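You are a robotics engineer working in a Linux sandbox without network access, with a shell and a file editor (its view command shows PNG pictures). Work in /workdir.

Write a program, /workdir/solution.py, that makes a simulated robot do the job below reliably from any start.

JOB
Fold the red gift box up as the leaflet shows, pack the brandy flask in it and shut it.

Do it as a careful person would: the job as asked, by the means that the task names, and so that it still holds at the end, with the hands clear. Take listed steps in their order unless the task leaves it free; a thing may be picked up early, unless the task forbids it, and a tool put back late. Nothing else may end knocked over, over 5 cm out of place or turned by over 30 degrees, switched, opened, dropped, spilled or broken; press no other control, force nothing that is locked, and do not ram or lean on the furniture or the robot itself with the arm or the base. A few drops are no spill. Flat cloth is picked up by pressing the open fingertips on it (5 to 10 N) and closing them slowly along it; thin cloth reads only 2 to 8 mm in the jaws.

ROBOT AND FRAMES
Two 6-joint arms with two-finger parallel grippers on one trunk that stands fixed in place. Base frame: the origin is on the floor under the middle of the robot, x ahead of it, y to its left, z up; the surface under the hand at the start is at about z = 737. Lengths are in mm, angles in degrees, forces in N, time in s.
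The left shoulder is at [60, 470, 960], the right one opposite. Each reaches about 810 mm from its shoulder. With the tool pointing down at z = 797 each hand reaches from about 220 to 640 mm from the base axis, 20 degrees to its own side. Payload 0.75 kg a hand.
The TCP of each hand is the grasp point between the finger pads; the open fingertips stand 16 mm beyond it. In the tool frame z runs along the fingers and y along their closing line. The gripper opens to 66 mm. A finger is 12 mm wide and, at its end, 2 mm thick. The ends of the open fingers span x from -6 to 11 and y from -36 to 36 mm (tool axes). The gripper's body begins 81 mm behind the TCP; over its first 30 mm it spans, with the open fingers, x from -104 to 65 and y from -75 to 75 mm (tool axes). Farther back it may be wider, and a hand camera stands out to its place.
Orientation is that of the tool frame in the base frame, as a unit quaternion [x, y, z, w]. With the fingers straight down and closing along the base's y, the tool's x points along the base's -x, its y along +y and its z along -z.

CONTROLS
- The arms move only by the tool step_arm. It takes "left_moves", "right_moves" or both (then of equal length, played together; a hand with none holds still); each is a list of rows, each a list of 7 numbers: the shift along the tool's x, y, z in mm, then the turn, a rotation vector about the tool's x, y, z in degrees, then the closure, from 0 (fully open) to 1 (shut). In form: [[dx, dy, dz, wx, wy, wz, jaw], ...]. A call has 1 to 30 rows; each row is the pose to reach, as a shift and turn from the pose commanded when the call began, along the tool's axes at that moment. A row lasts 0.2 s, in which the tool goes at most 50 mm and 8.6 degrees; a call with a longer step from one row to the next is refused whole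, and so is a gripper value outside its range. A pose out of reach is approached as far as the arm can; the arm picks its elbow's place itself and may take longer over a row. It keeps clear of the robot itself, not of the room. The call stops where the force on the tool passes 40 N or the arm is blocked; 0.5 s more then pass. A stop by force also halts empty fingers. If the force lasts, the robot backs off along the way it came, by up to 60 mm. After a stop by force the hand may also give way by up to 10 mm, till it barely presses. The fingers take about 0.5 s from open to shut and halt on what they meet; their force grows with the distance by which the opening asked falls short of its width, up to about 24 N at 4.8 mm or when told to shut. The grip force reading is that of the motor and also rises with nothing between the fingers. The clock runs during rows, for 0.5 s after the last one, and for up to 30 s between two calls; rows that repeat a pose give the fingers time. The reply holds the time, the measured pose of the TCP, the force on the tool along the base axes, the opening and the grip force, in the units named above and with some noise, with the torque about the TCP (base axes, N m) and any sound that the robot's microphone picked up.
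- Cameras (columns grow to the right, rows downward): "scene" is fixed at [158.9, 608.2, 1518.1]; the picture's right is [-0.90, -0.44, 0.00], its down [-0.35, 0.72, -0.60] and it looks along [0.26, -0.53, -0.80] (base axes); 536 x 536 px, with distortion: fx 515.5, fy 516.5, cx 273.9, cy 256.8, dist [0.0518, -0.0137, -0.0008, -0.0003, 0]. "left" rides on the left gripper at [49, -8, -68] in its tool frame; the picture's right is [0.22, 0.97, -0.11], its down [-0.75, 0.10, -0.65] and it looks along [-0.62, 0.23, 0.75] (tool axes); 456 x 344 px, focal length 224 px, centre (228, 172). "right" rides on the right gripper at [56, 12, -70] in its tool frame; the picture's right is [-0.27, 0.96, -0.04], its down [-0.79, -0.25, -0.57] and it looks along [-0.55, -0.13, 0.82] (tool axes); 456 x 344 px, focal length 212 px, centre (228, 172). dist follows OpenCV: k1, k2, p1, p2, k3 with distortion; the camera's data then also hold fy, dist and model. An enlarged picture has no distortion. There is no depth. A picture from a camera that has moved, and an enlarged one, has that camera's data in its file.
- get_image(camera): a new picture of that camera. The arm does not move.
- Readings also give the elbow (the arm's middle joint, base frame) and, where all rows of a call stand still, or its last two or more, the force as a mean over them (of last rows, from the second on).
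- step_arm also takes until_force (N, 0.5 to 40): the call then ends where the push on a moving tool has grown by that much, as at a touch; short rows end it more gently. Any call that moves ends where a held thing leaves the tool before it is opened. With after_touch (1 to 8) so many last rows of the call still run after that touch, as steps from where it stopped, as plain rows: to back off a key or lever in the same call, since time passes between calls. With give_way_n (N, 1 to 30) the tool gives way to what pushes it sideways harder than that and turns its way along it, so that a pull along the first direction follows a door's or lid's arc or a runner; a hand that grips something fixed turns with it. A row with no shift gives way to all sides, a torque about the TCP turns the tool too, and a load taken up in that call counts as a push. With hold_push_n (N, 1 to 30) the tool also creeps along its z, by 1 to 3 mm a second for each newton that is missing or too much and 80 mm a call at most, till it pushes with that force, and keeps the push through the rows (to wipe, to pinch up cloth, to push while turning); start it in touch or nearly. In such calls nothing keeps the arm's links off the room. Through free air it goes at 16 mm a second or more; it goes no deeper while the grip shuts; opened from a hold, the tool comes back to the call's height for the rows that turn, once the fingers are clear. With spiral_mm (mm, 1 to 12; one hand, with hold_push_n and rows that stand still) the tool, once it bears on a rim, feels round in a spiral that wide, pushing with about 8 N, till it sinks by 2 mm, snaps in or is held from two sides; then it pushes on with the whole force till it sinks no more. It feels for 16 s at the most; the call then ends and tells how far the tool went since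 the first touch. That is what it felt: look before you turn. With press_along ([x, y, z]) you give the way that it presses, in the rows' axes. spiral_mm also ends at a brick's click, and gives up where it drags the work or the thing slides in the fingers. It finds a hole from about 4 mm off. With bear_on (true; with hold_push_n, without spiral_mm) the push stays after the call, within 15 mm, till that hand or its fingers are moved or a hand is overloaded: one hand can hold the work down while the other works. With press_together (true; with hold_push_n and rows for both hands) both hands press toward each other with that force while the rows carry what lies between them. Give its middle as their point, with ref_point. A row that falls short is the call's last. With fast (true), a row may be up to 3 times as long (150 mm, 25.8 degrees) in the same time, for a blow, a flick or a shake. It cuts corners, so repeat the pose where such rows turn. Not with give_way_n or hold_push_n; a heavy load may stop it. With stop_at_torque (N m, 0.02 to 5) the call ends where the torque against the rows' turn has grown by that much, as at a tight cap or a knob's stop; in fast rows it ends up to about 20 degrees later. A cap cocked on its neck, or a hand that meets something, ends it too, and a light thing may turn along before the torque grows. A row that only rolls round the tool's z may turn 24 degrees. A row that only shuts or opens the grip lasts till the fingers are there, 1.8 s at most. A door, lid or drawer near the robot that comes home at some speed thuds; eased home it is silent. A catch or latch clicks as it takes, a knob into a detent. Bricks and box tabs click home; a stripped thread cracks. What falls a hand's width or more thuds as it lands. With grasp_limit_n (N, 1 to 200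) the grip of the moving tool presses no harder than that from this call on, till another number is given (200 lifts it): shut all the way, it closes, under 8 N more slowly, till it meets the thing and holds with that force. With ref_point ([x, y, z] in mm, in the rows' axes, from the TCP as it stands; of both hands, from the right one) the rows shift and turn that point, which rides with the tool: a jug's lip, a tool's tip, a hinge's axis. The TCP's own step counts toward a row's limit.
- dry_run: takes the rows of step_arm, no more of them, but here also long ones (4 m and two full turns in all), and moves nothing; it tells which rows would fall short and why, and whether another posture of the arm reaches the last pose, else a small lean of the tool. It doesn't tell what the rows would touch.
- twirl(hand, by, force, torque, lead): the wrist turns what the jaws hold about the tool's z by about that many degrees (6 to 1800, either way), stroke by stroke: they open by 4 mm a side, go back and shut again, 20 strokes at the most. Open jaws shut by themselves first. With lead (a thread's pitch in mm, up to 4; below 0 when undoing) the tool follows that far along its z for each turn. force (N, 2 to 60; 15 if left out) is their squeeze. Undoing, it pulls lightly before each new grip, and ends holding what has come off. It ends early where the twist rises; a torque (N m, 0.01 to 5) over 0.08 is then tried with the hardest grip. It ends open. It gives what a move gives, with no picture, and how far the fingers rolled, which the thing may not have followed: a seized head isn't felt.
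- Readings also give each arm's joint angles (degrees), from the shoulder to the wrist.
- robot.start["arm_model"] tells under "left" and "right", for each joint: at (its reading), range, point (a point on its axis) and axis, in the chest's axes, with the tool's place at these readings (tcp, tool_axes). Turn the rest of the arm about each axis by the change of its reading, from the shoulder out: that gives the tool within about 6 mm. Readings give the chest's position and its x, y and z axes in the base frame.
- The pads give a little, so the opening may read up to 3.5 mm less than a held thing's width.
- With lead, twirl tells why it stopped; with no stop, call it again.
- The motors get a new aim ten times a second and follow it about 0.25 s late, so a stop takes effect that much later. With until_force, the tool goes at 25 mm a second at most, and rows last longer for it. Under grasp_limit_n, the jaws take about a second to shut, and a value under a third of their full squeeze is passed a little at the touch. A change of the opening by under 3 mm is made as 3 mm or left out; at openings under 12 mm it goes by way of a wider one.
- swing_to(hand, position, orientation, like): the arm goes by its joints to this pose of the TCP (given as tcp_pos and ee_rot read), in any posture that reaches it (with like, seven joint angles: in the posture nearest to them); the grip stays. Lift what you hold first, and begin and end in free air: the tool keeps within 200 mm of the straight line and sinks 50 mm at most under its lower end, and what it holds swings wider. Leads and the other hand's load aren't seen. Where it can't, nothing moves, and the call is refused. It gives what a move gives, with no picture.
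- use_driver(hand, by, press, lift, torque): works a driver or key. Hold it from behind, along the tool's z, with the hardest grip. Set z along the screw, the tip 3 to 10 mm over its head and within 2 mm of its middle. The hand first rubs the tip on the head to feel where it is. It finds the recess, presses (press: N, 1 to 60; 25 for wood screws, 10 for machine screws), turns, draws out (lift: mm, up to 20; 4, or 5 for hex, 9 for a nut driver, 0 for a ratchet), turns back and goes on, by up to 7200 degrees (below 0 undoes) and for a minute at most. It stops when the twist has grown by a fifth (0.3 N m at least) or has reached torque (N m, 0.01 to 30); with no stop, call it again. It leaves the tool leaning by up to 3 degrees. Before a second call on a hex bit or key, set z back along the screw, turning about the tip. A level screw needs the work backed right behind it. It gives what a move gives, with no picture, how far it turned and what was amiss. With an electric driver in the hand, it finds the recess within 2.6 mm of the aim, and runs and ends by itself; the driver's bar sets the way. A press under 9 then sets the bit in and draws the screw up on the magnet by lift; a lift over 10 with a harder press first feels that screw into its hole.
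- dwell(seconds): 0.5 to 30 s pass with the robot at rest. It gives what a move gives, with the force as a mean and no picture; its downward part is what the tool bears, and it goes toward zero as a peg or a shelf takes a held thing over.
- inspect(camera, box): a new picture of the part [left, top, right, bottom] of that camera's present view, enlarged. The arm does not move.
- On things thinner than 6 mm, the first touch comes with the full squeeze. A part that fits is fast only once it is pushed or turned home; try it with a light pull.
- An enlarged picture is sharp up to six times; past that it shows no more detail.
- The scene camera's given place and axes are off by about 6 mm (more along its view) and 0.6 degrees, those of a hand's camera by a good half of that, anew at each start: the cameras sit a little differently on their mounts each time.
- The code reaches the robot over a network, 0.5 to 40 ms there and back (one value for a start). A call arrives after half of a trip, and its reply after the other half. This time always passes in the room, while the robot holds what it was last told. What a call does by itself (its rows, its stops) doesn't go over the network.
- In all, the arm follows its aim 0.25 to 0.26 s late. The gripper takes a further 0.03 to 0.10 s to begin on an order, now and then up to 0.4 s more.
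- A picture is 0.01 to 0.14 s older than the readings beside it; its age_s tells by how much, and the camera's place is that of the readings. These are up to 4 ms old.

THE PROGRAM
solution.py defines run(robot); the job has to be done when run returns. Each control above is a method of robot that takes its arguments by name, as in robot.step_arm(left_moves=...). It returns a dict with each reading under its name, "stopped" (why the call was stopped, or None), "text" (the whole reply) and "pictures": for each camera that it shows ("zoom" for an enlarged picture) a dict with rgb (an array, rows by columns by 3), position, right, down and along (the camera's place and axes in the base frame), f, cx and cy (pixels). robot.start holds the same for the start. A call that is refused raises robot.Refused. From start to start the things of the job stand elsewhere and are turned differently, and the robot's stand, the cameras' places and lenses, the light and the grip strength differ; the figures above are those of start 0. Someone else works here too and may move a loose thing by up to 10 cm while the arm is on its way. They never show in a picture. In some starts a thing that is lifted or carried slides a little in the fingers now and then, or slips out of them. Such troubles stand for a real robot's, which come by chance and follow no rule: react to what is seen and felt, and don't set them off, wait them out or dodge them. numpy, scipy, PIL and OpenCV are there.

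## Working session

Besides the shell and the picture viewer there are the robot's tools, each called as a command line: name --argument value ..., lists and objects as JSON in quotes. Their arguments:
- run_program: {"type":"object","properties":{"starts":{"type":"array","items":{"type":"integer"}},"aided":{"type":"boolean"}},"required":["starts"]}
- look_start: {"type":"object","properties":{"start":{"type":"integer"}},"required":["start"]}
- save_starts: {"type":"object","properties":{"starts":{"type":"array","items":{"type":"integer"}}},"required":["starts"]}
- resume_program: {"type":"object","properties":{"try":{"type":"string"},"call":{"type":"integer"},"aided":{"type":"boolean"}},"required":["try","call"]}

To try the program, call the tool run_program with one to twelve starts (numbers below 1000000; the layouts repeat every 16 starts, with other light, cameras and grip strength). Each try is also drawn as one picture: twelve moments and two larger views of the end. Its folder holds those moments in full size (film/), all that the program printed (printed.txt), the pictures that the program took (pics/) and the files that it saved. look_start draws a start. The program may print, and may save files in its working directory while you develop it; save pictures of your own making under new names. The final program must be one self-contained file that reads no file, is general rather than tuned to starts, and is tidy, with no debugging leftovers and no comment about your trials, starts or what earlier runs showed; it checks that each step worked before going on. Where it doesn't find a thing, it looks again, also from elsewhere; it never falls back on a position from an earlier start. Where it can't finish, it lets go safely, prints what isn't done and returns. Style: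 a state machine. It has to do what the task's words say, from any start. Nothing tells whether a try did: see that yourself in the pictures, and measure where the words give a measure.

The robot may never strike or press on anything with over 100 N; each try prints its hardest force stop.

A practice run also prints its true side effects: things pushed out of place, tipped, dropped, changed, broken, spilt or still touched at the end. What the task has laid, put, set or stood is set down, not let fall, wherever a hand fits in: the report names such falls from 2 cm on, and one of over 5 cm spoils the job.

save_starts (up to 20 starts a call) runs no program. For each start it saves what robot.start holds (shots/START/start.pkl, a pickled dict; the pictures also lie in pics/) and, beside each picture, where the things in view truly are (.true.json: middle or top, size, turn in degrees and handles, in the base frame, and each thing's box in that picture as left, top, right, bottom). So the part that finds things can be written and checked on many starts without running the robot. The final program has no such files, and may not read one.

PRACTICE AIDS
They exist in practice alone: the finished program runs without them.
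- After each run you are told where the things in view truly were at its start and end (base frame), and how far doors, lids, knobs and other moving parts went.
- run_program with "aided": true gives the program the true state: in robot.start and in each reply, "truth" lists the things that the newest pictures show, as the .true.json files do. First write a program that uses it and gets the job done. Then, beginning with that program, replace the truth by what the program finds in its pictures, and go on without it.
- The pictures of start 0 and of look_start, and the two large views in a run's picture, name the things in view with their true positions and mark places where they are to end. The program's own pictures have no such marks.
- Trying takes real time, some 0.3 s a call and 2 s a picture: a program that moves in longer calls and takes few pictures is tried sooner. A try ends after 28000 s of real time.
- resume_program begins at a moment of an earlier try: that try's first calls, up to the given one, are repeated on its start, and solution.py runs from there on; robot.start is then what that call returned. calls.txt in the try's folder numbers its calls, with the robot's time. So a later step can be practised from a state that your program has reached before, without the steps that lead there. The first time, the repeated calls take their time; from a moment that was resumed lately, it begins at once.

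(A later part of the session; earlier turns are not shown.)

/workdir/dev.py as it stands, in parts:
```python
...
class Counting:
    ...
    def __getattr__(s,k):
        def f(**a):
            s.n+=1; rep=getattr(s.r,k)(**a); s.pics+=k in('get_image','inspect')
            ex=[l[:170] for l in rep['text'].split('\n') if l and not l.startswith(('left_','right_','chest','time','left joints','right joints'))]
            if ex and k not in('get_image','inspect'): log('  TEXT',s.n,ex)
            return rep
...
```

View /workdir/dbg/m.png

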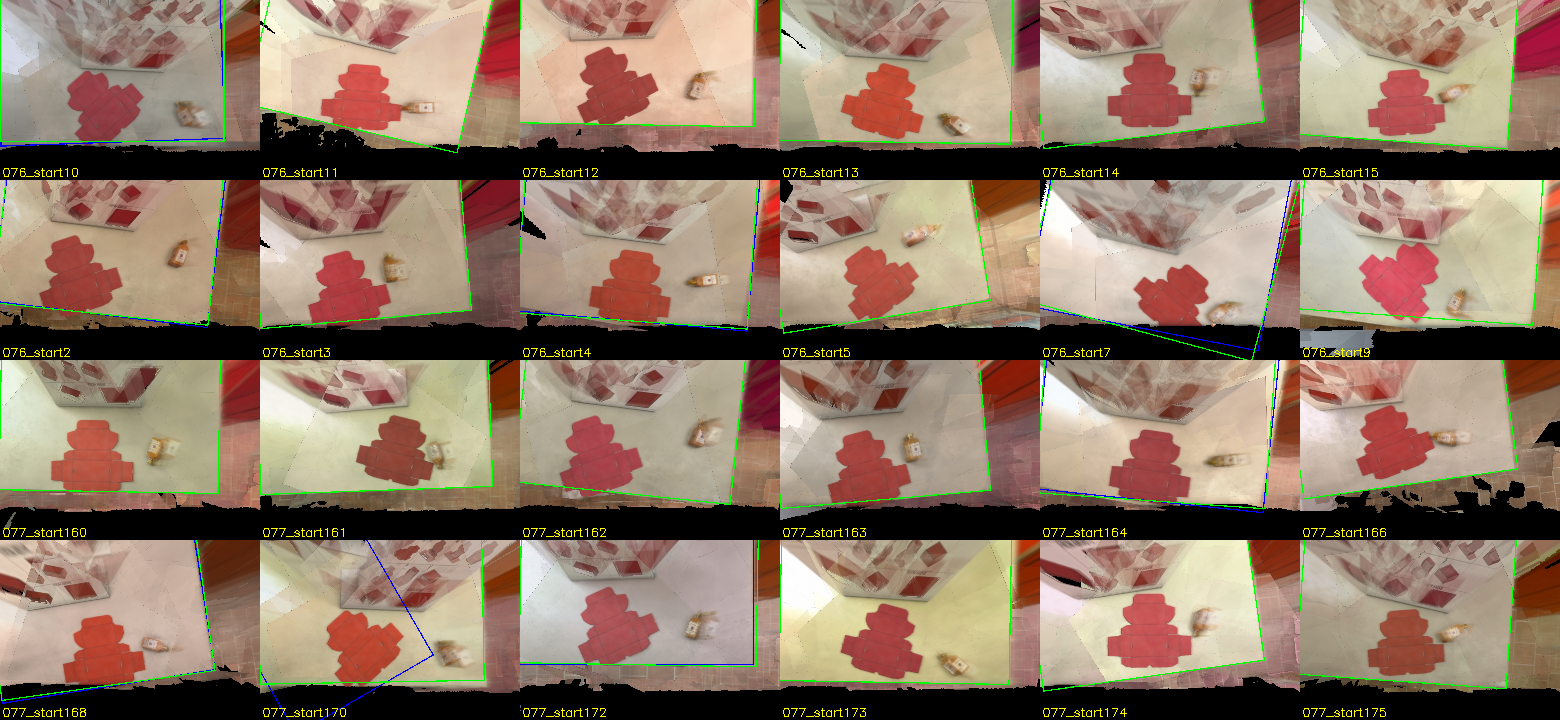

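```bash
cd /workdir && cat runs/077_start164/log.txt | cut -c1-200; grep -n "take_front_wall\|hold+" runs/077_start164/full.txt | cut -c1-170 | head -40
```

```text
#0 find the things
box [289.  99. 742.] -8 [195. 111.  48.] flask (array([ 390., -245.]), 100) leaf [600. 115.] -7 edge 185
#85 clear the table
#103 clear the table
#104 fetch the blank
#142 raise the long walls
#183 fold the left ears
#220 fold the right ears
#270 fold the side walls
  TEXT 276 ['stopped in row 1 (right hand): the held thing left the tool; the commanded pose is now the measured one']
  TEXT 287 ['stops so far: 1, the hardest at 40 N', 'stopped in row 8 (right hand): the force on the tool passed its limit at 40 N (the readings are from after the stop); the commanded pose is now the
  TROUBLE 287 ['fold_side', 'roll_side', 'go', 'go'] stopped in row 8 (right hand): the force on the tool passed its limit at 40 N (the readings are from after the
  TEXT 289 ['stops so far: 1, the hardest at 40 N']
  TEXT 290 ['stops so far: 1, the hardest at 40 N']
  TEXT 291 ['stops so far: 1, the hardest at 40 N']
  TEXT 292 ['stops so far: 1, the hardest at 40 N']
  TEXT 293 ['stops so far: 1, the hardest at 40 N']
  TEXT 294 ['stops so far: 1, the hardest at 40 N']
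  TEXT 295 ['stops so far: 1, the hardest at 40 N']
  TEXT 296 ['stops so far: 1, the hardest at 40 N']
  TEXT 297 ['stops so far: 1, the hardest at 40 N']
  TEXT 298 ['stops so far: 1, the hardest at 40 N']
  TEXT 299 ['stops so far: 1, the hardest at 40 N']
   look13 NO FIT
  TEXT 304 ['stops so far: 1, the hardest at 40 N']
  TEXT 305 ['stops so far: 1, the hardest at 40 N']
   look14 err [94  8] [-1.  1. -0.] ri:20/6 ro:45/51 tuck:6/1
  TEXT 308 ['stops so far: 1, the hardest at 40 N']
#309 fold the side walls
  TEXT 310 ['stops so far: 1, the hardest at 40 N']
  TEXT 311 ['stops so far: 1, the hardest at 40 N']
  TEXT 314 ['stops so far: 1, the hardest at 40 N']
  TEXT 315 ['stops so far: 1, the hardest at 40 N']
  TEXT 316 ['stops so far: 1, the hardest at 40 N']
  TEXT 317 ['stops so far: 1, the hardest at 40 N', 'stopped in row 5 (left hand): the held thing left the tool; the commanded pose is now the measured one']
  TEXT 318 ['stops so far: 1, the hardest at 40 N']
  TEXT 319 ['stops so far: 1, the hardest at 40 N']
  TEXT 320 ['stops so far: 1, the hardest at 40 N']
  TEXT 321 ['stops so far: 1, the hardest at 40 N']
  TEXT 322 ['stops so far: 1, the hardest at 40 N']
  TEXT 323 ['stops so far: 1, the hardest at 40 N']
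  TEXT 324 ['stops so far: 1, the hardest at 40 N']
  TEXT 325 ['stops so far: 1, the hardest at 40 N']
  TEXT 326 ['stops so far: 1, the hardest at 40 N']
  TEXT 329 ['stops so far: 1, the hardest at 40 N']
  TEXT 330 ['stops so far: 1, the hardest at 40 N']
  TEXT 331 ['stops so far: 1, the hardest at 40 N']
  TEXT 332 ['stops so far: 1, the hardest at 40 N']
  TEXT 333 ['stops so far: 1, the hardest at 40 N']
  TEXT 334 ['stops so far: 1, the hardest at 40 N']
  TEXT 335 ['stops so far: 1, the hardest at 40 N']
  TEXT 336 ['stops so far: 1, the hardest at 40 N']
  TEXT 337 ['stops so far: 1, the hardest at 40 N']
  TEXT 338 ['stops so far: 1, the hardest at 40 N']
  TEXT 339 ['stops so far: 1, the hardest at 40 N']
  TEXT 340 ['stops so far: 1, the hardest at 40 N']
  TEXT 341 ['stops so far: 1, the hardest at 40 N']
  TEXT 342 ['stops so far: 1, the hardest at 40 N']
  TEXT 343 ['stops so far: 1, the hardest at 40 N']
  TEXT 344 ['stops so far: 1, the hardest at 40 N']
  TEXT 345 ['stops so far: 1, the hardest at 40 N']
  TEXT 346 ['stops so far: 1, the hardest at 40 N']
  TEXT 347 ['stops so far: 1, the hardest at 40 N']
  TEXT 348 ['stops so far: 1, the hardest at 40 N']
  TEXT 349 ['stops so far: 1, the hardest at 40 N']
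  TEXT 350 ['stops so far: 1, the hardest at 40 N']
  TEXT 351 ['stops so far: 1, the hardest at 40 N']
  TEXT 352 ['stops so far: 1, the hardest at 40 N']
  TEXT 353 ['stops so far: 1, the hardest at 40 N']
  TEXT 354 ['stops so far: 1, the hardest at 40 N']
  TEXT 355 ['stops so far: 1, the hardest at 40 N']
  TEXT 356 ['stops so far: 1, the hardest at 40 N']
  TEXT 357 ['stops so far: 1, the hardest at 40 N']
  TEXT 358 ['stops so far: 1, the hardest at 40 N']
  TEXT 359 ['stops so far: 1, the hardest at 40 N']
  TEXT 360 ['heard: click', 'stops so far: 1, the hardest at 40 N']
  TEXT 361 ['stops so far: 1, the hardest at 40 N']
  TEXT 362 ['stops so far: 1, the hardest at 40 N']
  TEXT 363 ['stops so far: 1, the hardest at 40 N']
  TEXT 364 ['stops so far: 1, the hardest at 40 N']
  TEXT 365 ['stops so far: 1, the hardest at 40 N']
   look17 err [122   6] [-1.  1. -0.] lbe:92/88 ri:90/99
  TEXT 368 ['stops so far: 1, the hardest at 40 N']
  TEXT 369 ['stops so far: 1, the hardest at 40 N']
  TEXT 370 ['stops so far: 1, the hardest at 40 N']
  TEXT 371 ['stops so far: 1, the hardest at 40 N']
  TEXT 372 ['stops so far: 1, the hardest at 40 N']
  TEXT 373 ['stops so far: 1, the hardest at 40 N']
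  TEXT 374 ['stops so far: 1, the hardest at 40 N']
#375 fold the side walls
  TEXT 376 ['stops so far: 1, the hardest at 40 N']
  TEXT 377 ['stops so far: 1, the hardest at 40 N']
  TEXT 378 ['stops so far: 1, the hardest at 40 N']
  TEXT 379 ['stops so far: 1, the hardest at 40 N']
  TEXT 380 ['stops so far: 1, the hardest at 40 N']
  TEXT 381 ['stops so far: 1, the hardest at 40 N']
  TEXT 382 ['stops so far: 1, the hardest at 40 N']
   look18 err [82  3] [-2.  1. -0.] lfe:100/94 lbe:92/88
  TEXT 385 ['stops so far: 1, the hardest at 40 N']
  TEXT 386 ['stops so far: 1, the hardest at 40 N']
  TEXT 387 ['stops so far: 1, the hardest at 40 N']
  TEXT 388 ['stops so far: 1, the hardest at 40 N']
  TEXT 389 ['stops so far: 1, the hardest at 40 N']
  TEXT 390 ['stops so far: 1, the hardest at 40 N']
  TEXT 391 ['stops so far: 1, the hardest at 40 N']
  TEXT 392 ['stops so far: 1, the hardest at 40 N']
  TEXT 393 ['stops so far: 1, the hardest at 40 N']
  TEXT 394 ['stops so far: 1, the hardest at 40 N']
  TEXT 397 ['stops so far: 1, the hardest at 40 N']
  TEXT 398 ['stops so far: 1, the hardest at 40 N']
  TEXT 399 ['stops so far: 1, the hardest at 40 N']
  TEXT 400 ['stops so far: 1, the hardest at 40 N']
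  TEXT 401 ['stops so far: 1, the hardest at 40 N']
  TEXT 402 ['stops so far: 1, the hardest at 40 N']
  TEXT 403 ['stops so far: 1, the hardest at 40 N']
  TEXT 404 ['stops so far: 1, the hardest at 40 N']
  TEXT 405 ['stops so far: 1, the hardest at 40 N']
  TEXT 406 ['stops so far: 1, the hardest at 40 N']
  TEXT 407 ['stops so far: 1, the hardest at 40 N']
  TEXT 408 ['stops so far: 1, the hardest at 40 N']
  TEXT 409 ['stops so far: 1, the hardest at 40 N']
  TEXT 410 ['stops so far: 1, the hardest at 40 N']
  TEXT 411 ['stops so far: 1, the hardest at 40 N']
  TEXT 412 ['stops so far: 1, the hardest at 40 N']
  TEXT 413 ['stops so far: 1, the hardest at 40 N']
  TEXT 414 ['stops so far: 1, the hardest at 40 N']
  TEXT 415 ['heard: click', 'stops so far: 1, the hardest at 40 N']
  TEXT 416 ['stops so far: 1, the hardest at 40 N']
  TEXT 417 ['stops so far: 1, the hardest at 40 N']
  TEXT 418 ['stops so far: 1, the hardest at 40 N']
  TEXT 419 ['stops so far: 1, the hardest at 40 N']
  TEXT 420 ['stops so far: 1, the hardest at 40 N']
  TEXT 421 ['stops so far: 1, the hardest at 40 N']
  TEXT 424 ['stops so far: 1, the hardest at 40 N']
  TEXT 425 ['stops so far: 1, the hardest at 40 N']
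  TEXT 426 ['stops so far: 1, the hardest at 40 N']
  TEXT 427 ['stops so far: 1, the hardest at 40 N']
#428 fold the tuck
  TEXT 429 ['stops so far: 1, the hardest at 40 N']
  TEXT 430 ['stops so far: 1, the hardest at 40 N']
  TEXT 431 ['stops so far: 1, the hardest at 40 N']
  TEXT 434 ['stops so far: 1, the hardest at 40 N']
  TEXT 435 ['stops so far: 1, the hardest at 40 N']
  TEXT 436 ['stops so far: 1, the hardest at 40 N']
  TEXT 437 ['stops so far: 1, the hardest at 40 N']
  TEXT 438 ['stops so far: 1, the hardest at 40 N']
  TEXT 439 ['stops so far: 1, the hardest at 40 N']
  TEXT 440 ['stops so far: 1, the hardest at 40 N']
  TEXT 441 ['stops so far: 1, the hardest at 40 N']
  TEXT 442 ['stops so far: 1, the hardest at 40 N']
  TEXT 443 ['stops so far: 1, the hardest at 40 N']
  TEXT 444 ['stops so far: 1, the hardest at 40 N']
#447 fold the left wing
  TEXT 448 ['stops so far: 1, the hardest at 40 N']
  TEXT 449 ['stops so far: 1, the hardest at 40 N']
  TEXT 450 ['stops so far: 1, the hardest at 40 N']
  TEXT 451 ['stops so far: 1, the hardest at 40 N']
  TEXT 452 ['stops so far: 1, the hardest at 40 N']
  TEXT 453 ['stops so far: 1, the hardest at 40 N']
  TEXT 454 ['stops so far: 1, the hardest at 40 N']
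  TEXT 455 ['stops so far: 1, the hardest at 40 N']
  TEXT 456 ['stops so far: 1, the hardest at 40 N']
  TEXT 457 ['stops so far: 1, the hardest at 40 N']
  TEXT 458 ['stops so far: 1, the hardest at 40 N']
#461 fold the right wing
  TEXT 462 ['stops so far: 1, the hardest at 40 N']
  TEXT 463 ['stops so far: 1, the hardest at 40 N']
  TEXT 464 ['stops so far: 1, the hardest at 40 N']
  TEXT 465 ['stops so far: 1, the hardest at 40 N']
  TEXT 466 ['stops so far: 1, the hardest at 40 N']
  TEXT 467 ['stops so far: 1, the hardest at 40 N']
  TEXT 470 ['stops so far: 1, the hardest at 40 N']
  TEXT 471 ['stops so far: 1, the hardest at 40 N']
  TEXT 472 ['stops so far: 1, the hardest at 40 N']
  TEXT 473 ['stops so far: 1, the hardest at 40 N']
  TEXT 474 ['stops so far: 1, the hardest at 40 N']
  TEXT 475 ['stops so far: 1, the hardest at 40 N']
  TEXT 476 ['stops so far: 1, the hardest at 40 N']
  TEXT 477 ['stops so far: 1, the hardest at 40 N']
  TEXT 478 ['stops so far: 1, the hardest at 40 N']
  TEXT 479 ['stops so far: 1, the hardest at 40 N']
  TEXT 482 ['stops so far: 1, the hardest at 40 N']
  TEXT 483 ['stops so far: 1, the hardest at 40 N']
  TEXT 484 ['stops so far: 1, the hardest at 40 N']
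  TEXT 485 ['stops so far: 1, the hardest at 40 N']
  TEXT 486 ['stops so far: 1, the hardest at 40 N']
  TEXT 487 ['stops so far: 1, the hardest at 40 N']
  TEXT 488 ['stops so far: 1, the hardest at 40 N']
  TEXT 489 ['stops so far: 1, the hardest at 40 N']
  TEXT 490 ['stops so far: 1, the hardest at 40 N']
  TEXT 491 ['stops so far: 1, the hardest at 40 N']
#494 pack the flask
  TEXT 495 ['stops so far: 1, the hardest at 40 N']
  TEXT 496 ['stops so far: 1, the hardest at 40 N']
  TEXT 497 ['stops so far: 1, the hardest at 40 N']
  TEXT 498 ['stops so far: 1, the hardest at 40 N']
  TEXT 499 ['stops so far: 1, the hardest at 40 N']
  TEXT 500 ['stops so far: 1, the hardest at 40 N']
  TEXT 502 ['stops so far: 1, the hardest at 40 N']
  TEXT 503 ['stops so far: 1, the hardest at 40 N']
  TEXT 504 ['stops so far: 1, the hardest at 40 N']
  TEXT 505 ['stops so far: 1, the hardest at 40 N']
  TEXT 506 ['stops so far: 1, the hardest at 40 N']
  TEXT 507 ['stops so far: 1, the hardest at 40 N']
  TEXT 509 ['stops so far: 1, the hardest at 40 N']
  TEXT 510 ['stops so far: 1, the hardest at 40 N']
  TEXT 511 ['stops so far: 1, the hardest at 40 N']
  TEXT 512 ['stops so far: 1, the hardest at 40 N']
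  TEXT 513 ['stops so far: 1, the hardest at 40 N']
  TEXT 514 ['stops so far: 1, the hardest at 40 N']
   look27 err [170  11] [ 0. -1. -1.] rw:51/58
  TEXT 517 ['stops so far: 1, the hardest at 40 N']
  TEXT 518 ['stops so far: 1, the hardest at 40 N']
  TEXT 519 ['stops so far: 1, the hardest at 40 N']
  TEXT 520 ['stops so far: 1, the hardest at 40 N']
  TEXT 521 ['stops so far: 1, the hardest at 40 N']
  TEXT 522 ['stops so far: 1, the hardest at 40 N']
  TEXT 523 ['stops so far: 1, the hardest at 40 N']
  TEXT 524 ['stops so far: 1, the hardest at 40 N']
  TEXT 525 ['stops so far: 1, the hardest at 40 N']
  TEXT 526 ['stops so far: 1, the hardest at 40 N']
  TEXT 528 ['stops so far: 1, the hardest at 40 N']
#529 pack the flask
#530 guide the wings in
  TEXT 531 ['stops so far: 1, the hardest at 40 N']
  TEXT 532 ['stops so far: 1, the hardest at 40 N']
  TEXT 533 ['stops so far: 1, the hardest at 40 N']
   look28 err [69  7] [-1.  1. -0.] rw:46/58
  TEXT 536 ['stops so far: 1, the hardest at 40 N']
  TEXT 537 ['stops so far: 1, the hardest at 40 N']
  TEXT 538 ['stops so far: 1, the hardest at 40 N']
  TEXT 539 ['stops so far: 1, the hardest at 40 N']
  TEXT 540 ['stops so far: 1, the hardest at 40 N']
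   look29 err [190  11] [-1. -0. -0.] rw:50/58
  TEXT 544 ['stops so far: 1, the hardest at 40 N']
  TEXT 545 ['stops so far: 1, the hardest at 40 N']
  TEXT 546 ['stops so far: 1, the hardest at 40 N']
  TEXT 547 ['stops so far: 1, the hardest at 40 N']
   look30 err [152   7] [-1.  1. -0.] lw:116/120 rw:98/103
  TEXT 551 ['stops so far: 1, the hardest at 40 N']
  TEXT 552 ['stops so far: 1, the hardest at 40 N']
  TEXT 553 ['stops so far: 1, the hardest at 40 N']
  TEXT 554 ['stops so far: 1, the hardest at 40 N']
   look31 err [140   4] [-1.  0. -0.] rw:107/102
  TEXT 558 ['stops so far: 1, the hardest at 40 N']
  TEXT 559 ['stops so far: 1, the hardest at 40 N']
  TEXT 560 ['stops so far: 1, the hardest at 40 N']
  TEXT 561 ['stops so far: 1, the hardest at 40 N']
   look32 err [138  16] [-1.  0. -1.] rw:106/101
  TEXT 565 ['stops so far: 1, the hardest at 40 N']
  TEXT 566 ['stops so far: 1, the hardest at 40 N']
  TEXT 567 ['stops so far: 1, the hardest at 40 N']
   look33 err [123   8] [-1.  1. -1.] lw:96/113
  TEXT 571 ['stops so far: 1, the hardest at 40 N']
  TEXT 572 ['stops so far: 1, the hardest at 40 N']
  TEXT 573 ['stops so far: 1, the hardest at 40 N']
  TEXT 574 ['stops so far: 1, the hardest at 40 N']
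   look34 err [126   6] [-1.  2. -1.] lw:98/109
  TEXT 578 ['stops so far: 1, the hardest at 40 N']
  TEXT 579 ['stops so far: 1, the hardest at 40 N']
  TEXT 580 ['stops so far: 1, the hardest at 40 N']
  TEXT 581 ['stops so far: 1, the hardest at 40 N']
  TEXT 582 ['stops so far: 1, the hardest at 40 N']
  TEXT 583 ['stops so far: 1, the hardest at 40 N']
  TEXT 584 ['stops so far: 1, the hardest at 40 N']
  TEXT 585 ['stops so far: 1, the hardest at 40 N']
  TEXT 586 ['stops so far: 1, the hardest at 40 N']
  TEXT 587 ['stops so far: 1, the hardest at 40 N']
  TEXT 588 ['stops so far: 1, the hardest at 40 N']
#591 shut the lid
  TEXT 592 ['stops so far: 1, the hardest at 40 N']
  TEXT 593 ['stops so far: 1, the hardest at 40 N']
  TEXT 594 ['stops so far: 1, the hardest at 40 N']
  TEXT 595 ['stops so far: 1, the hardest at 40 N']
  TEXT 596 ['stops so far: 1, the hardest at 40 N']
  TEXT 597 ['stops so far: 1, the hardest at 40 N']
  TEXT 598 ['stops so far: 1, the hardest at 40 N']
  TEXT 599 ['stops so far: 1, the hardest at 40 N']
  TEXT 602 ['stops so far: 1, the hardest at 40 N']
  TEXT 603 ['stops so far: 1, the hardest at 40 N']
  TEXT 604 ['stops so far: 1, the hardest at 40 N']
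  TEXT 605 ['stops so far: 1, the hardest at 40 N']
  TEXT 606 ['stops so far: 1, the hardest at 40 N']
  TEXT 607 ['stops so far: 1, the hardest at 40 N']
  TEXT 608 ['stops so far: 1, the hardest at 40 N']
  TEXT 609 ['stops so far: 1, the hardest at 40 N']
  TEXT 610 ['stops so far: 1, the hardest at 40 N']
  TEXT 611 ['stops so far: 1, the hardest at 40 N']
  TEXT 612 ['stops so far: 1, the hardest at 40 N']
  TEXT 613 ['stops so far: 1, the hardest at 40 N']
  TEXT 614 ['stops so far: 1, the hardest at 40 N']
  TEXT 615 ['stops so far: 1, the hardest at 40 N']
  TEXT 616 ['stops so far: 1, the hardest at 40 N', 'stopped in row 3 (right hand): the held thing left the tool; the commanded pose is now the measured one']
  TEXT 617 ['stops so far: 1, the hardest at 40 N']
  TEXT 618 ['stops so far: 1, the hardest at 40 N']
  TEXT 619 ['stops so far: 1, the hardest at 40 N']
  TEXT 620 ['stops so far: 1, the hardest at 40 N']
  TEXT 621 ['stops so far: 1, the hardest at 40 N']
  TEXT 622 ['stops so far: 1, the hardest at 40 N']
  TEXT 623 ['stops so far: 1, the hardest at 40 N']
  TEXT 624 ['stops so far: 1, the hardest at 40 N', 'stopped in row 3 (right hand): the held thing left the tool; the commanded pose is now the measured one']
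  TEXT 625 ['stops so far: 1, the hardest at 40 N']
  TEXT 626 ['stops so far: 1, the hardest at 40 N']
  TEXT 627 ['stops so far: 1, the hardest at 40 N']
  TEXT 628 ['stops so far: 1, the hardest at 40 N']
  TEXT 629 ['stops so far: 1, the hardest at 40 N']
  TEXT 630 ['stops so far: 1, the hardest at 40 N']
  TEXT 631 ['stops so far: 1, the hardest at 40 N']
  TEXT 632 ['stops so far: 1, the hardest at 40 N']
  TEXT 633 ['stops so far: 1, the hardest at 40 N']
  TEXT 634 ['stops so far: 1, the hardest at 40 N']
  TEXT 635 ['stops so far: 1, the hardest at 40 N']
  TEXT 636 ['stops so far: 1, the hardest at 40 N']
   look37 NO FIT
  TEXT 641 ['stops so far: 1, the hardest at 40 N']
  TEXT 642 ['stops so far: 1, the hardest at 40 N']
   look38 err [97  9] [-2.  1. -0.] rw:67/89
#645 None
85:190 take_front_wall+7 [ 1 -0 0] t0 r -69,45,15 g66 F8
86:191 take_front_wall+8 front=72 [ 4 1 -1] t0 r -60,42,21 g6 F7
87:192 take_front_wall+11 front=77 [ 7 1 -1] t2 r -55,43,25 g6 F10
88:193 take_front_wall+13 front=85 [1 3 0] t4 r -55,43,23 g2 F11
90:195 take_front_wall+16 [1 4 2] t4 r -55,42,23 g2 F11
91:196 hold+14 front=90 [-2 -1 2] t0 r -57,47,15 g2 F6
99:210 hold+14 [2 3 0] t0 r -55,43,15 g2 F16
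113:231 take_front_wall+7 [1 1 0] t0 l -67,45,16 g66 F9
114:232 take_front_wall+8 back=71 front=73 [ -8 -15 -19] t0 l -59,34,28 g7 F9
115:233 take_front_wall+11 front=83 [ 0 9 -2] t2 l -56,42,34 g4 F5
117:235 take_front_wall+16 [ 6 13 2] t1 l -54,44,31 g4 F10
118:236 hold+14 [ 4 14 3] t0 l -56,44,28 g4 F11
126:250 hold+14 [-0 9 -0] t0 l -58,42,26 g3 F5
133:260 hold+14 [-0 9 0] t0 l -57,41,25 g3 F10
141:271 hold+14 [0 8 0] t0 l -57,42,22 g4 F6
190:316 take_front_wall+7 [0 1 0] t0 l -69,45,16 g66 F8
192:317 take_front_wall+8 front=66 ro=49 [-15 -17 -24] t0 l -63,40,20 g14 F2
194:318 take_front_wall+8 [-15 -17 -23] t0 l -63,41,19 g14 F6
196:319 take_front_wall+8 front=83 [-4 9 3] t0 l -62,40,20 g2 F9
198:320 take_front_wall+11 front=88 [-2 11 1] t1 l -56,44,22 g2 F9
202:322 take_front_wall+16 [ 4 12 2] t1 l -53,45,23 g2 F10
204:323 hold+14 [ 2 10 2] t0 l -55,44,21 g2 F18
313:387 take_front_wall+7 [ 2 -1 0] t0 r -57,44,18 g36 F7
315:388 take_front_wall+8 [ 0 -0 0] t0 r -56,44,18 g2 F4
317:389 take_front_wall+11 [-1 -0 1] t0 r -57,44,19 g2 F7
321:391 take_front_wall+16 [1 0 1] t1 r -55,43,20 g2 F11
323:392 hold+14 [0 0 1] t0 r -56,44,18 g2 F13
386:429 hold+14 [1 1 0] t0 l -14,158,145 g40 F11 r -56,42,17 g2 F17
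413:448 hold+14 [1 2 1] t0 r -56,42,17 g2 F21
449:472 take_front_wall+7 [0 1 1] t0 l -57,47,19 g36 F10
451:473 take_front_wall+8 [-1 1 1] t0 l -57,46,18 g2 F8
453:474 take_front_wall+11 [ 1 -1 1] t0 l -55,44,20 g2 F6
457:476 take_front_wall+16 [-1 -1 1] t0 l -56,44,20 g2 F4
459:477 hold+14 [-1 -1 1] t0 l -57,44,18 g2 F21
```

```bash
cd /workdir && for s in 160 161 162 163 166 168 172 173 174 175; do echo == $s; grep "hold+" runs/077_start$s/full.txt | sed -E 's/^([0-9]+) hold\+[0-9]+ .*(\[[^]]*\]) t[0-9.]+ /\1 \2 /' | cut -c1-48 | tr '\n' '|'; echo; done
```

```text
== 160
188 [ 1 -2 0] r -53,42,26 g2 F10|202 [ 0 0 -1] r -54,40,26 g2 F14|229 [1 6 0] l -54,45,19 g3 F5|243 [-0 -1 -0] l -55,39,17 g3 F11|254 [ 1 0 -0] l -55,42,12 g3 F8|306 [ 0 -0 0] r -53,43,22 g2 F16|344 [ 1 -0 -1] l -18,159,145 g40 F10 r -53,41,21|363 [ 0 0 -0] r -53,41,20 g2 F20|392 [-1 1 -1] l -54,43,23 g2 F17|
== 161
208 [-3 -6 1] r -52,44,14 g2 F5|222 [-0 -1 0] r -49,37,13 g2 F11|248 [ 0 2 -0] l -49,41,19 g2 F7|262 [-0 -1 0] l -50,38,18 g2 F11|273 [-0 -1 0] l -50,38,18 g2 F12|340 [-1 -8 -0] r -50,40,23 g2 F10|394 [-1 -0 -0] l -50,40,17 g2 F14|458 [ 0 2 -0] l -49,40,17 g2 F15|504 [-1 -1 -0] r -50,40,19 g2 F17|526 [-0 0 -0] r -49,38,19 g2 F15|555 [-1 1 -0] l -49,40,17 g2 F18|
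== 162
206 [-4 -3 0] r -55,36,30 g2 F7|220 [-3 -0 -0] r -54,32,30 g2 F11|246 [-3 2 -1] l -55,35,25 g2 F19|260 [-2 -0 -1] l -55,33,25 g2 F14|271 [-3 -0 -1] l -56,33,25 g2 F14|325 [-5 -2 0] r -56,35,27 g2 F13|359 [-5 -2 0] l -14,151,150 g40 F10 r -56,34,27 |378 [-5 -1 1] r -56,34,27 g2 F8|407 [-3 -1 -1] l -56,34,26 g2 F21|
== 163
229 [-2 -1 1] r -56,38,17 g2 F5|243 [2 1 0] r -53,34,17 g2 F13|269 [3 5 1] l -53,35,27 g2 F10|283 [2 1 1] l -53,32,27 g2 F13|294 [ 1 1 -0] l -54,33,27 g2 F8|349 [1 2 1] r -54,34,26 g2 F13|386 [2 3 0] l -18,151,145 g40 F10 r -53,33,25 g2|405 [1 3 0] r -54,33,25 g2 F19|434 [-0 -1 0] l -55,34,23 g2 F17|
== 166
209 [-4 -4 0] r -52,43,15 g2 F8|223 [-1 0 -0] r -49,39,15 g2 F12|251 [-1 2 -1] l -50,42,18 g2 F18|266 [ 0 -0 -0] l -50,39,18 g2 F15|277 [-0 -1 -0] l -50,39,18 g2 F15|328 [-3 -2 -1] r -50,41,20 g2 F15|369 [-1 1 -0] l -15,157,138 g40 F10 r -49,38,20 |387 [-1 0 -1] r -49,38,20 g2 F15|417 [-1 2 -1] l -50,42,19 g2 F18|
== 168
222 [ 1 -3 0] r -53,42,26 g2 F11|236 [ 0 0 -0] r -53,39,26 g2 F15|262 [2 0 0] l -53,40,23 g3 F12|276 [ 2 -2 1] l -52,38,22 g3 F11|287 [ 1 -2 1] l -53,38,21 g3 F15|338 [-0 -1 0] r -54,40,24 g2 F14|378 [ 1 1 -1] l -15,157,143 g40 F10 r -53,38,23 |397 [0 1 0] r -53,39,24 g2 F22|427 [-0 0 0] l -54,41,24 g2 F15|
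== 172
220 [-1 -2 -1] r -52,36,30 g2 F10|234 [-1 -1 -1] r -52,35,29 g2 F15|260 [3 4 1] l -53,37,26 g3 F11|274 [-0 -1 -0] l -54,34,24 g3 F12|285 [-1 -0 -1] l -54,34,21 g3 F12|338 [-3 1 0] r -53,36,24 g2 F16|375 [-0 0 -2] l -19,154,145 g40 F11 r -51,35,23 |394 [-2 0 -1] r -52,36,23 g2 F21|423 [-2 -0 -1] l -54,37,25 g2 F14|
== 173
195 [-3 -2 1] r -54,42,19 g2 F6|209 [ 3 1 -0] r -49,37,18 g2 F14|235 [ 1 3 -0] l -50,38,24 g2 F11|249 [ 0 1 -0] l -50,36,24 g2 F14|260 [ 1 0 -0] l -50,36,24 g2 F10|318 [-1 1 1] r -51,37,23 g2 F15|355 [ 2 1 -1] l -18,156,144 g40 F10 r -50,36,23 |373 [ 0 2 -0] r -51,36,22 g2 F20|402 [ 0 1 -0] l -51,38,24 g2 F19|
== 174
196 [ 3 -2 -0] r -52,42,30 g2 F9|210 [ 1 -0 -0] r -53,40,30 g2 F15|237 [2 5 1] l -55,44,21 g4 F12|251 [1 1 0] l -55,41,15 g4 F11|262 [2 2 2] l -53,40,14 g4 F14|314 [-1 0 1] r -55,41,26 g2 F11|351 [ 2 0 -1] l -17,158,147 g40 F10 r -52,40,25 |370 [ 1 1 -0] r -54,39,25 g2 F20|399 [ 1 1 -0] l -53,41,27 g2 F13|
== 175
230 [ 2 -4 0] r -48,42,19 g2 F13|244 [ 1 -0 0] r -49,40,19 g2 F12|273 [-1 4 0] l -50,44,11 g3 F11|288 [ 1 -0 0] l -49,39,11 g2 F16|299 [ 1 -1 0] l -49,39,10 g2 F16|363 [ 0 -2 0] r -50,41,16 g2 F14|402 [-0 1 -0] l -17,157,135 g40 F10 r -50,39,14 |420 [ 1 -0 0] r -50,40,14 g2 F20|450 [0 0 0] l -49,42,17 g2 F18|
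```

```bash
cd /workdir && sed -i "s/'left joints','right joints'))\]/'left joints','right joints','stops so far'))]/" dev.py && for s in 160 162 168 172 174 175; do echo == $s; grep "take_front_wall+1[136]\|hold+" runs/077_start$s/full.txt | head -10 | sed -E 's/take_front_wall/tfw/' | cut -c5-60 | tr '\n' '|'; echo; done; grep -n "^CARD" src/*.py; sed -n 230,237p runs/077_start164/calls.txt | cut -c1-250
```

```text
== 160
tfw+11 front=85 [ 2 -1 -1] t2 r -53,41,30 g2 F10|tfw+16 [ 2 -1 -1] t2 r -53,41,30 g2 F10|hold+14 front=89 [ 1 -2 0] t0 r -53,42,26 g2 F10|hold+14 [ 0 0 -1] t0 r -54,40,26 g2 F14|tfw+11 front=76 [ 7 1 -1] t2 l -53,41,29 g7 F10|tfw+13 front=81 [4 2 1] t4 l -52,41,27 g3 F10|tfw+16 [5 2 1] t5 l -51,41,28 g3 F10|hold+14 front=86 [1 6 0] t0 l -54,45,19 g3 F5|hold+14 [-0 -1 -0] t0 l -55,39,17 g3 F11|hold+14 [ 1 0 -0] t0 l -55,42,12 g3 F8|
== 162
tfw+11 front=85 [-2 -1 -0] t3 r -55,33,36 g2 F9|tfw+16 [-3 -1 0] t3 r -56,33,36 g2 F10|hold+14 front=90 [-4 -3 0] t0 r -55,36,30 g2 F7|hold+14 [-3 -0 -0] t0 r -54,32,30 g2 F11|tfw+11 front=87 [-1 2 -1] t1 l -55,35,28 g2 F10|tfw+16 [-1 0 -1] t1 l -54,34,28 g2 F11|hold+14 front=90 [-3 2 -1] t0 l -55,35,25 g2 F19|hold+14 [-2 -0 -1] t0 l -55,33,25 g2 F14|hold+14 [-3 -0 -1] t0 l -56,33,25 g2 F14|tfw+11 [-4 -3 -0] t1 r -56,36,30 g2 F10|
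== 168
tfw+11 front=85 [ 2 -1 0] t3 r -53,39,32 g2 F10|tfw+16 [ 2 -1 0] t3 r -53,39,31 g2 F11|hold+14 front=90 [ 1 -3 0] t0 r -53,42,26 g2 F11|hold+14 [ 0 0 -0] t0 r -53,39,26 g2 F15|tfw+11 front=85 [2 0 1] t2 l -53,40,27 g3 F10|tfw+16 [5 0 1] t2 l -51,39,27 g3 F11|hold+14 front=88 [2 0 0] t0 l -53,40,23 g3 F12|hold+14 [ 2 -2 1] t0 l -52,38,22 g3 F11|hold+14 [ 1 -2 1] t0 l -53,38,21 g3 F15|tfw+11 [ 0 -2 0] t1 r -54,41,25 g2 F6|
== 172
tfw+11 front=85 [ 1 -1 -1] t2 r -52,35,33 g2 F11|tfw+16 [-1 -0 -1] t2 r -53,35,33 g2 F11|hold+14 front=89 [-1 -2 -1] t0 r -52,36,30 g2 F10|hold+14 [-1 -1 -1] t0 r -52,35,29 g2 F15|tfw+11 front=82 [2 1 1] t3 l -53,34,31 g3 F9|tfw+16 [7 4 1] t2 l -50,36,31 g3 F10|hold+14 front=85 [3 4 1] t0 l -53,37,26 g3 F11|hold+14 [-0 -1 -0] t0 l -54,34,24 g3 F12|hold+14 [-1 -0 -1] t0 l -54,34,21 g3 F12|tfw+11 [-4 1 -0] t1 r -55,36,26 g2 F4|
== 174
tfw+11 front=85 [ 3 0 -0] t3 r -53,39,35 g2 F10|tfw+16 [ 4 -1 -0] t2 r -51,41,35 g2 F10|hold+14 front=89 [ 3 -2 -0] t0 r -52,42,30 g2 F9|hold+14 [ 1 -0 -0] t0 r -53,40,30 g2 F15|tfw+11 front=77 [ 6 1 -0] t2 l -53,41,29 g6 F9|tfw+13 front=80 [6 3 2] t4 l -52,39,28 g4 F10|tfw+16 [7 3 2] t4 l -50,41,28 g4 F9|hold+14 front=85 [2 5 1] t0 l -55,44,21 g4 F12|hold+14 [1 1 0] t0 l -55,41,15 g4 F11|hold+14 [2 2 2] t0 l -53,40,14 g4 F14|
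== 175
tfw+11 front=85 [ 3 -1 0] t3 r -49,40,25 g2 F11|tfw+16 [ 5 -2 0] t2 r -46,40,23 g2 F11|hold+14 front=90 [ 2 -4 0] t0 r -48,42,19 g2 F13|hold+14 [ 1 -0 0] t0 r -49,40,19 g2 F12|tfw+11 front=80 [3 3 0] t1 l -49,43,19 g5 F10|tfw+13 front=84 [2 3 1] t4 l -48,42,17 g2 F12|tfw+16 [3 2 1] t4 l -47,42,18 g2 F11|hold+14 front=88 [-1 4 0] t0 l -50,44,11 g3 F11|hold+14 [ 1 -0 0] t0 l -49,39,11 g2 F16|hold+14 [ 1 -1 0] t0 l -49,39,10 g2 F16|
src/b_model.py:3:CARD = 3.
230 500.8 s step_arm
231 504.3 s step_arm
232 508.0 s step_arm
233 509.3 s step_arm
234 510.2 s step_arm
235 511.2 s step_arm
236 512.9 s step_arm
237 517.9 s step_arm
```

```bash
cd /workdir && sed -n 1,75p src/b_model.py; for s in 160 162 172 174; do grep "kink_side" runs/077_start$s/full.txt | tail -3 | cut -c1-110; done
```

```text
# ---------------------------------------------------------------- the box

CARD = 3.
USUAL_SIZE = (185., 102., 50.)
Panel = namedtuple('Panel', 'parent hinge outward outline')


@lru_cache(16)
def cut_net(length, width, height):
    """The panels of the flat blank, parents first, with outlines in the box frame."""
    l, w = length / 2, width / 2
    wall_end, ear, wall_top = l - 3.1, w - 4.2, w + height
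    outer, top, inner = l + height, l + height + 6.7, l + 2 * height + 4
    lid, lid_end, wing, tuck_end = width - 2.7, l - 10.8, height - 9.8, l - 15.8
    tuck = wall_top + lid + height - 6
    ear_outline = [(w + 3.8, wall_end), (w + 3.8, wall_end + ear - 3.5), (w + 7.8, wall_end + ear),
                   (w + .63 * height, wall_end + ear), (wall_top - 3.4, wall_end + ear / 2),
                   (wall_top - 1.8, wall_end)]
    wing_shape = ((0, 0), (.012, .16), (.047, .35), (.11, .51), (.195, .68), (.42, 1), (.755, 1))
    wing_outline = [(wall_top + 3.3 + a * lid, lid_end + b * wing) for a, b in wing_shape]
    wing_outline.append((wall_top + lid - 6.5, lid_end))
    tuck_outline = [(wall_top + lid, tuck_end)]
    tuck_outline += [(tuck - 22 + 22 * sin(a), tuck_end - 22 + 22 * cos(a)) for a in (0, 30, 60, 90)]
    front_outline = [(11 - wall_top, 2), (7.5 - wall_top, 8), (-wall_top, 11.5), (-wall_top, wall_end),
                     (-w, wall_end)]

    def whole(half):
        return half + [(x, -y) for x, y in half[::-1]]

    net = {'base': Panel(None, None, None, whole([(-w, l), (w, l)])),
           'front': Panel('base', (-w, 0), (-1, 0), whole(front_outline)),
           'back': Panel('base', (w, 0), (1, 0), whole([(w, wall_end), (wall_top, wall_end)])),
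           'lid': Panel('back', (wall_top, 0), (1, 0), whole([(wall_top, lid_end), (wall_top + lid, lid_end)])),
           'tuck': Panel('lid', (wall_top + lid, 0), (1, 0), whole(tuck_outline))}
    for hand, s in SIDE.items():
        for name, parent, hinge, outline in (
                ('front ear', 'front', wall_end, [(-x, y) for x, y in ear_outline]),
                ('back ear', 'back', wall_end, ear_outline),
                ('wing', 'lid', lid_end, wing_outline),
                ('outer', 'base', l, [(w, l), (w + 1.6, l + 6), (w + 1.6, outer), (-w - 1.6, outer),
                                      (-w - 1.6, l + 6), (-w, l)]),
                ('top', hand + ' outer', outer, [(w - 2.4, outer), (w - 2.4, top), (2.4 - w, top), (2.4 - w, outer)]),
                ('inner', hand + ' top', top, [(w - 2.4, top), (w - 5.8, inner), (5.8 - w, inner), (2.4 - w, top)])):
            net[f'{hand} {name}'] = Panel(parent, (0, s * hinge), (0, s), [(x, s * y) for x, y in outline])
    return net


def fold_net(net, angles):
    """For each panel, the turn and shift that take its flat outline to its folded place."""
    places = {}
    for name, panel in net.items():
        if panel.parent is None:
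            places[name] = np.eye(3), UP * CARD / 2
            continue
        axes, shift = places[panel.parent]
        angle = angles[name]
        fold = ry(-angle * panel.outward[0]) if panel.outward[0] else rx(angle * panel.outward[1])
        hinge = np.array([*panel.hinge, 0.])
        places[name] = axes @ fold, shift + axes @ (hinge - fold @ hinge)
    return places


@lru_cache(16)
def net_bounds(*size):
    """For each panel, the lines that bound it: inside is where (x, y, 1) times each of them is negative."""
    net = cut_net(*size)
    lines = np.tile([0., 0., -1.], (len(net), 10, 1))
    for panel_lines, panel in zip(lines, net.values()):
        hull = ConvexHull(panel.outline).equations
        panel_lines[:len(hull)] = hull
    return lines


def on_blank(size, x, y):
    points = np.stack([x, y, np.ones_like(x)], -1)
315 kink_side+12 lfe=94 lo=-0 lt=131 [ 1 -1 -0] t0 l -17,83,51 g39 F7 r -53,42,22 g2 F14
316 kink_side+15 [ 1 -0 -0] t0 l -17,83,51 g39 F8 r -53,42,22 g2 F14
317 kink_side+16 li=7 lo=20 lt=78 [ 1 -0 -0] t0 l -14,180,130 g66 F7 r -53,42,22 g2 F13
334 kink_side+12 lo=-0 lt=128 [-3 -1 -0] t0 l -18,75,53 g39 F8 r -54,33,27 g2 F13
335 kink_side+15 [-3 -1 -0] t0 l -18,75,53 g39 F8 r -54,33,27 g2 F12
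336 kink_side+16 li=8 lt=75 [-3 -1 -0] t0 l -14,179,136 g66 F9 r -54,33,27 g2 F12
347 kink_side+12 lo=-0 lt=133 [-2 -0 -0] t0 l -18,79,50 g39 F8 r -52,37,24 g2 F15
348 kink_side+15 [-2 -0 -0] t0 l -18,79,50 g39 F8 r -52,37,24 g2 F14
349 kink_side+16 li=6 lt=79 [-2 -0 -0] t0 l -16,177,134 g66 F10 r -52,37,24 g2 F15
323 kink_side+12 lo=-0 lt=127 [ 1 -2 1] t0 l -17,81,54 g39 F8 r -53,42,25 g2 F12
324 kink_side+15 [ 1 -2 1] t0 l -17,82,53 g39 F7 r -53,42,25 g2 F10
325 kink_side+16 li=9 lt=75 [ 1 -2 1] t0 l -14,184,136 g66 F9 r -53,42,25 g2 F11
```

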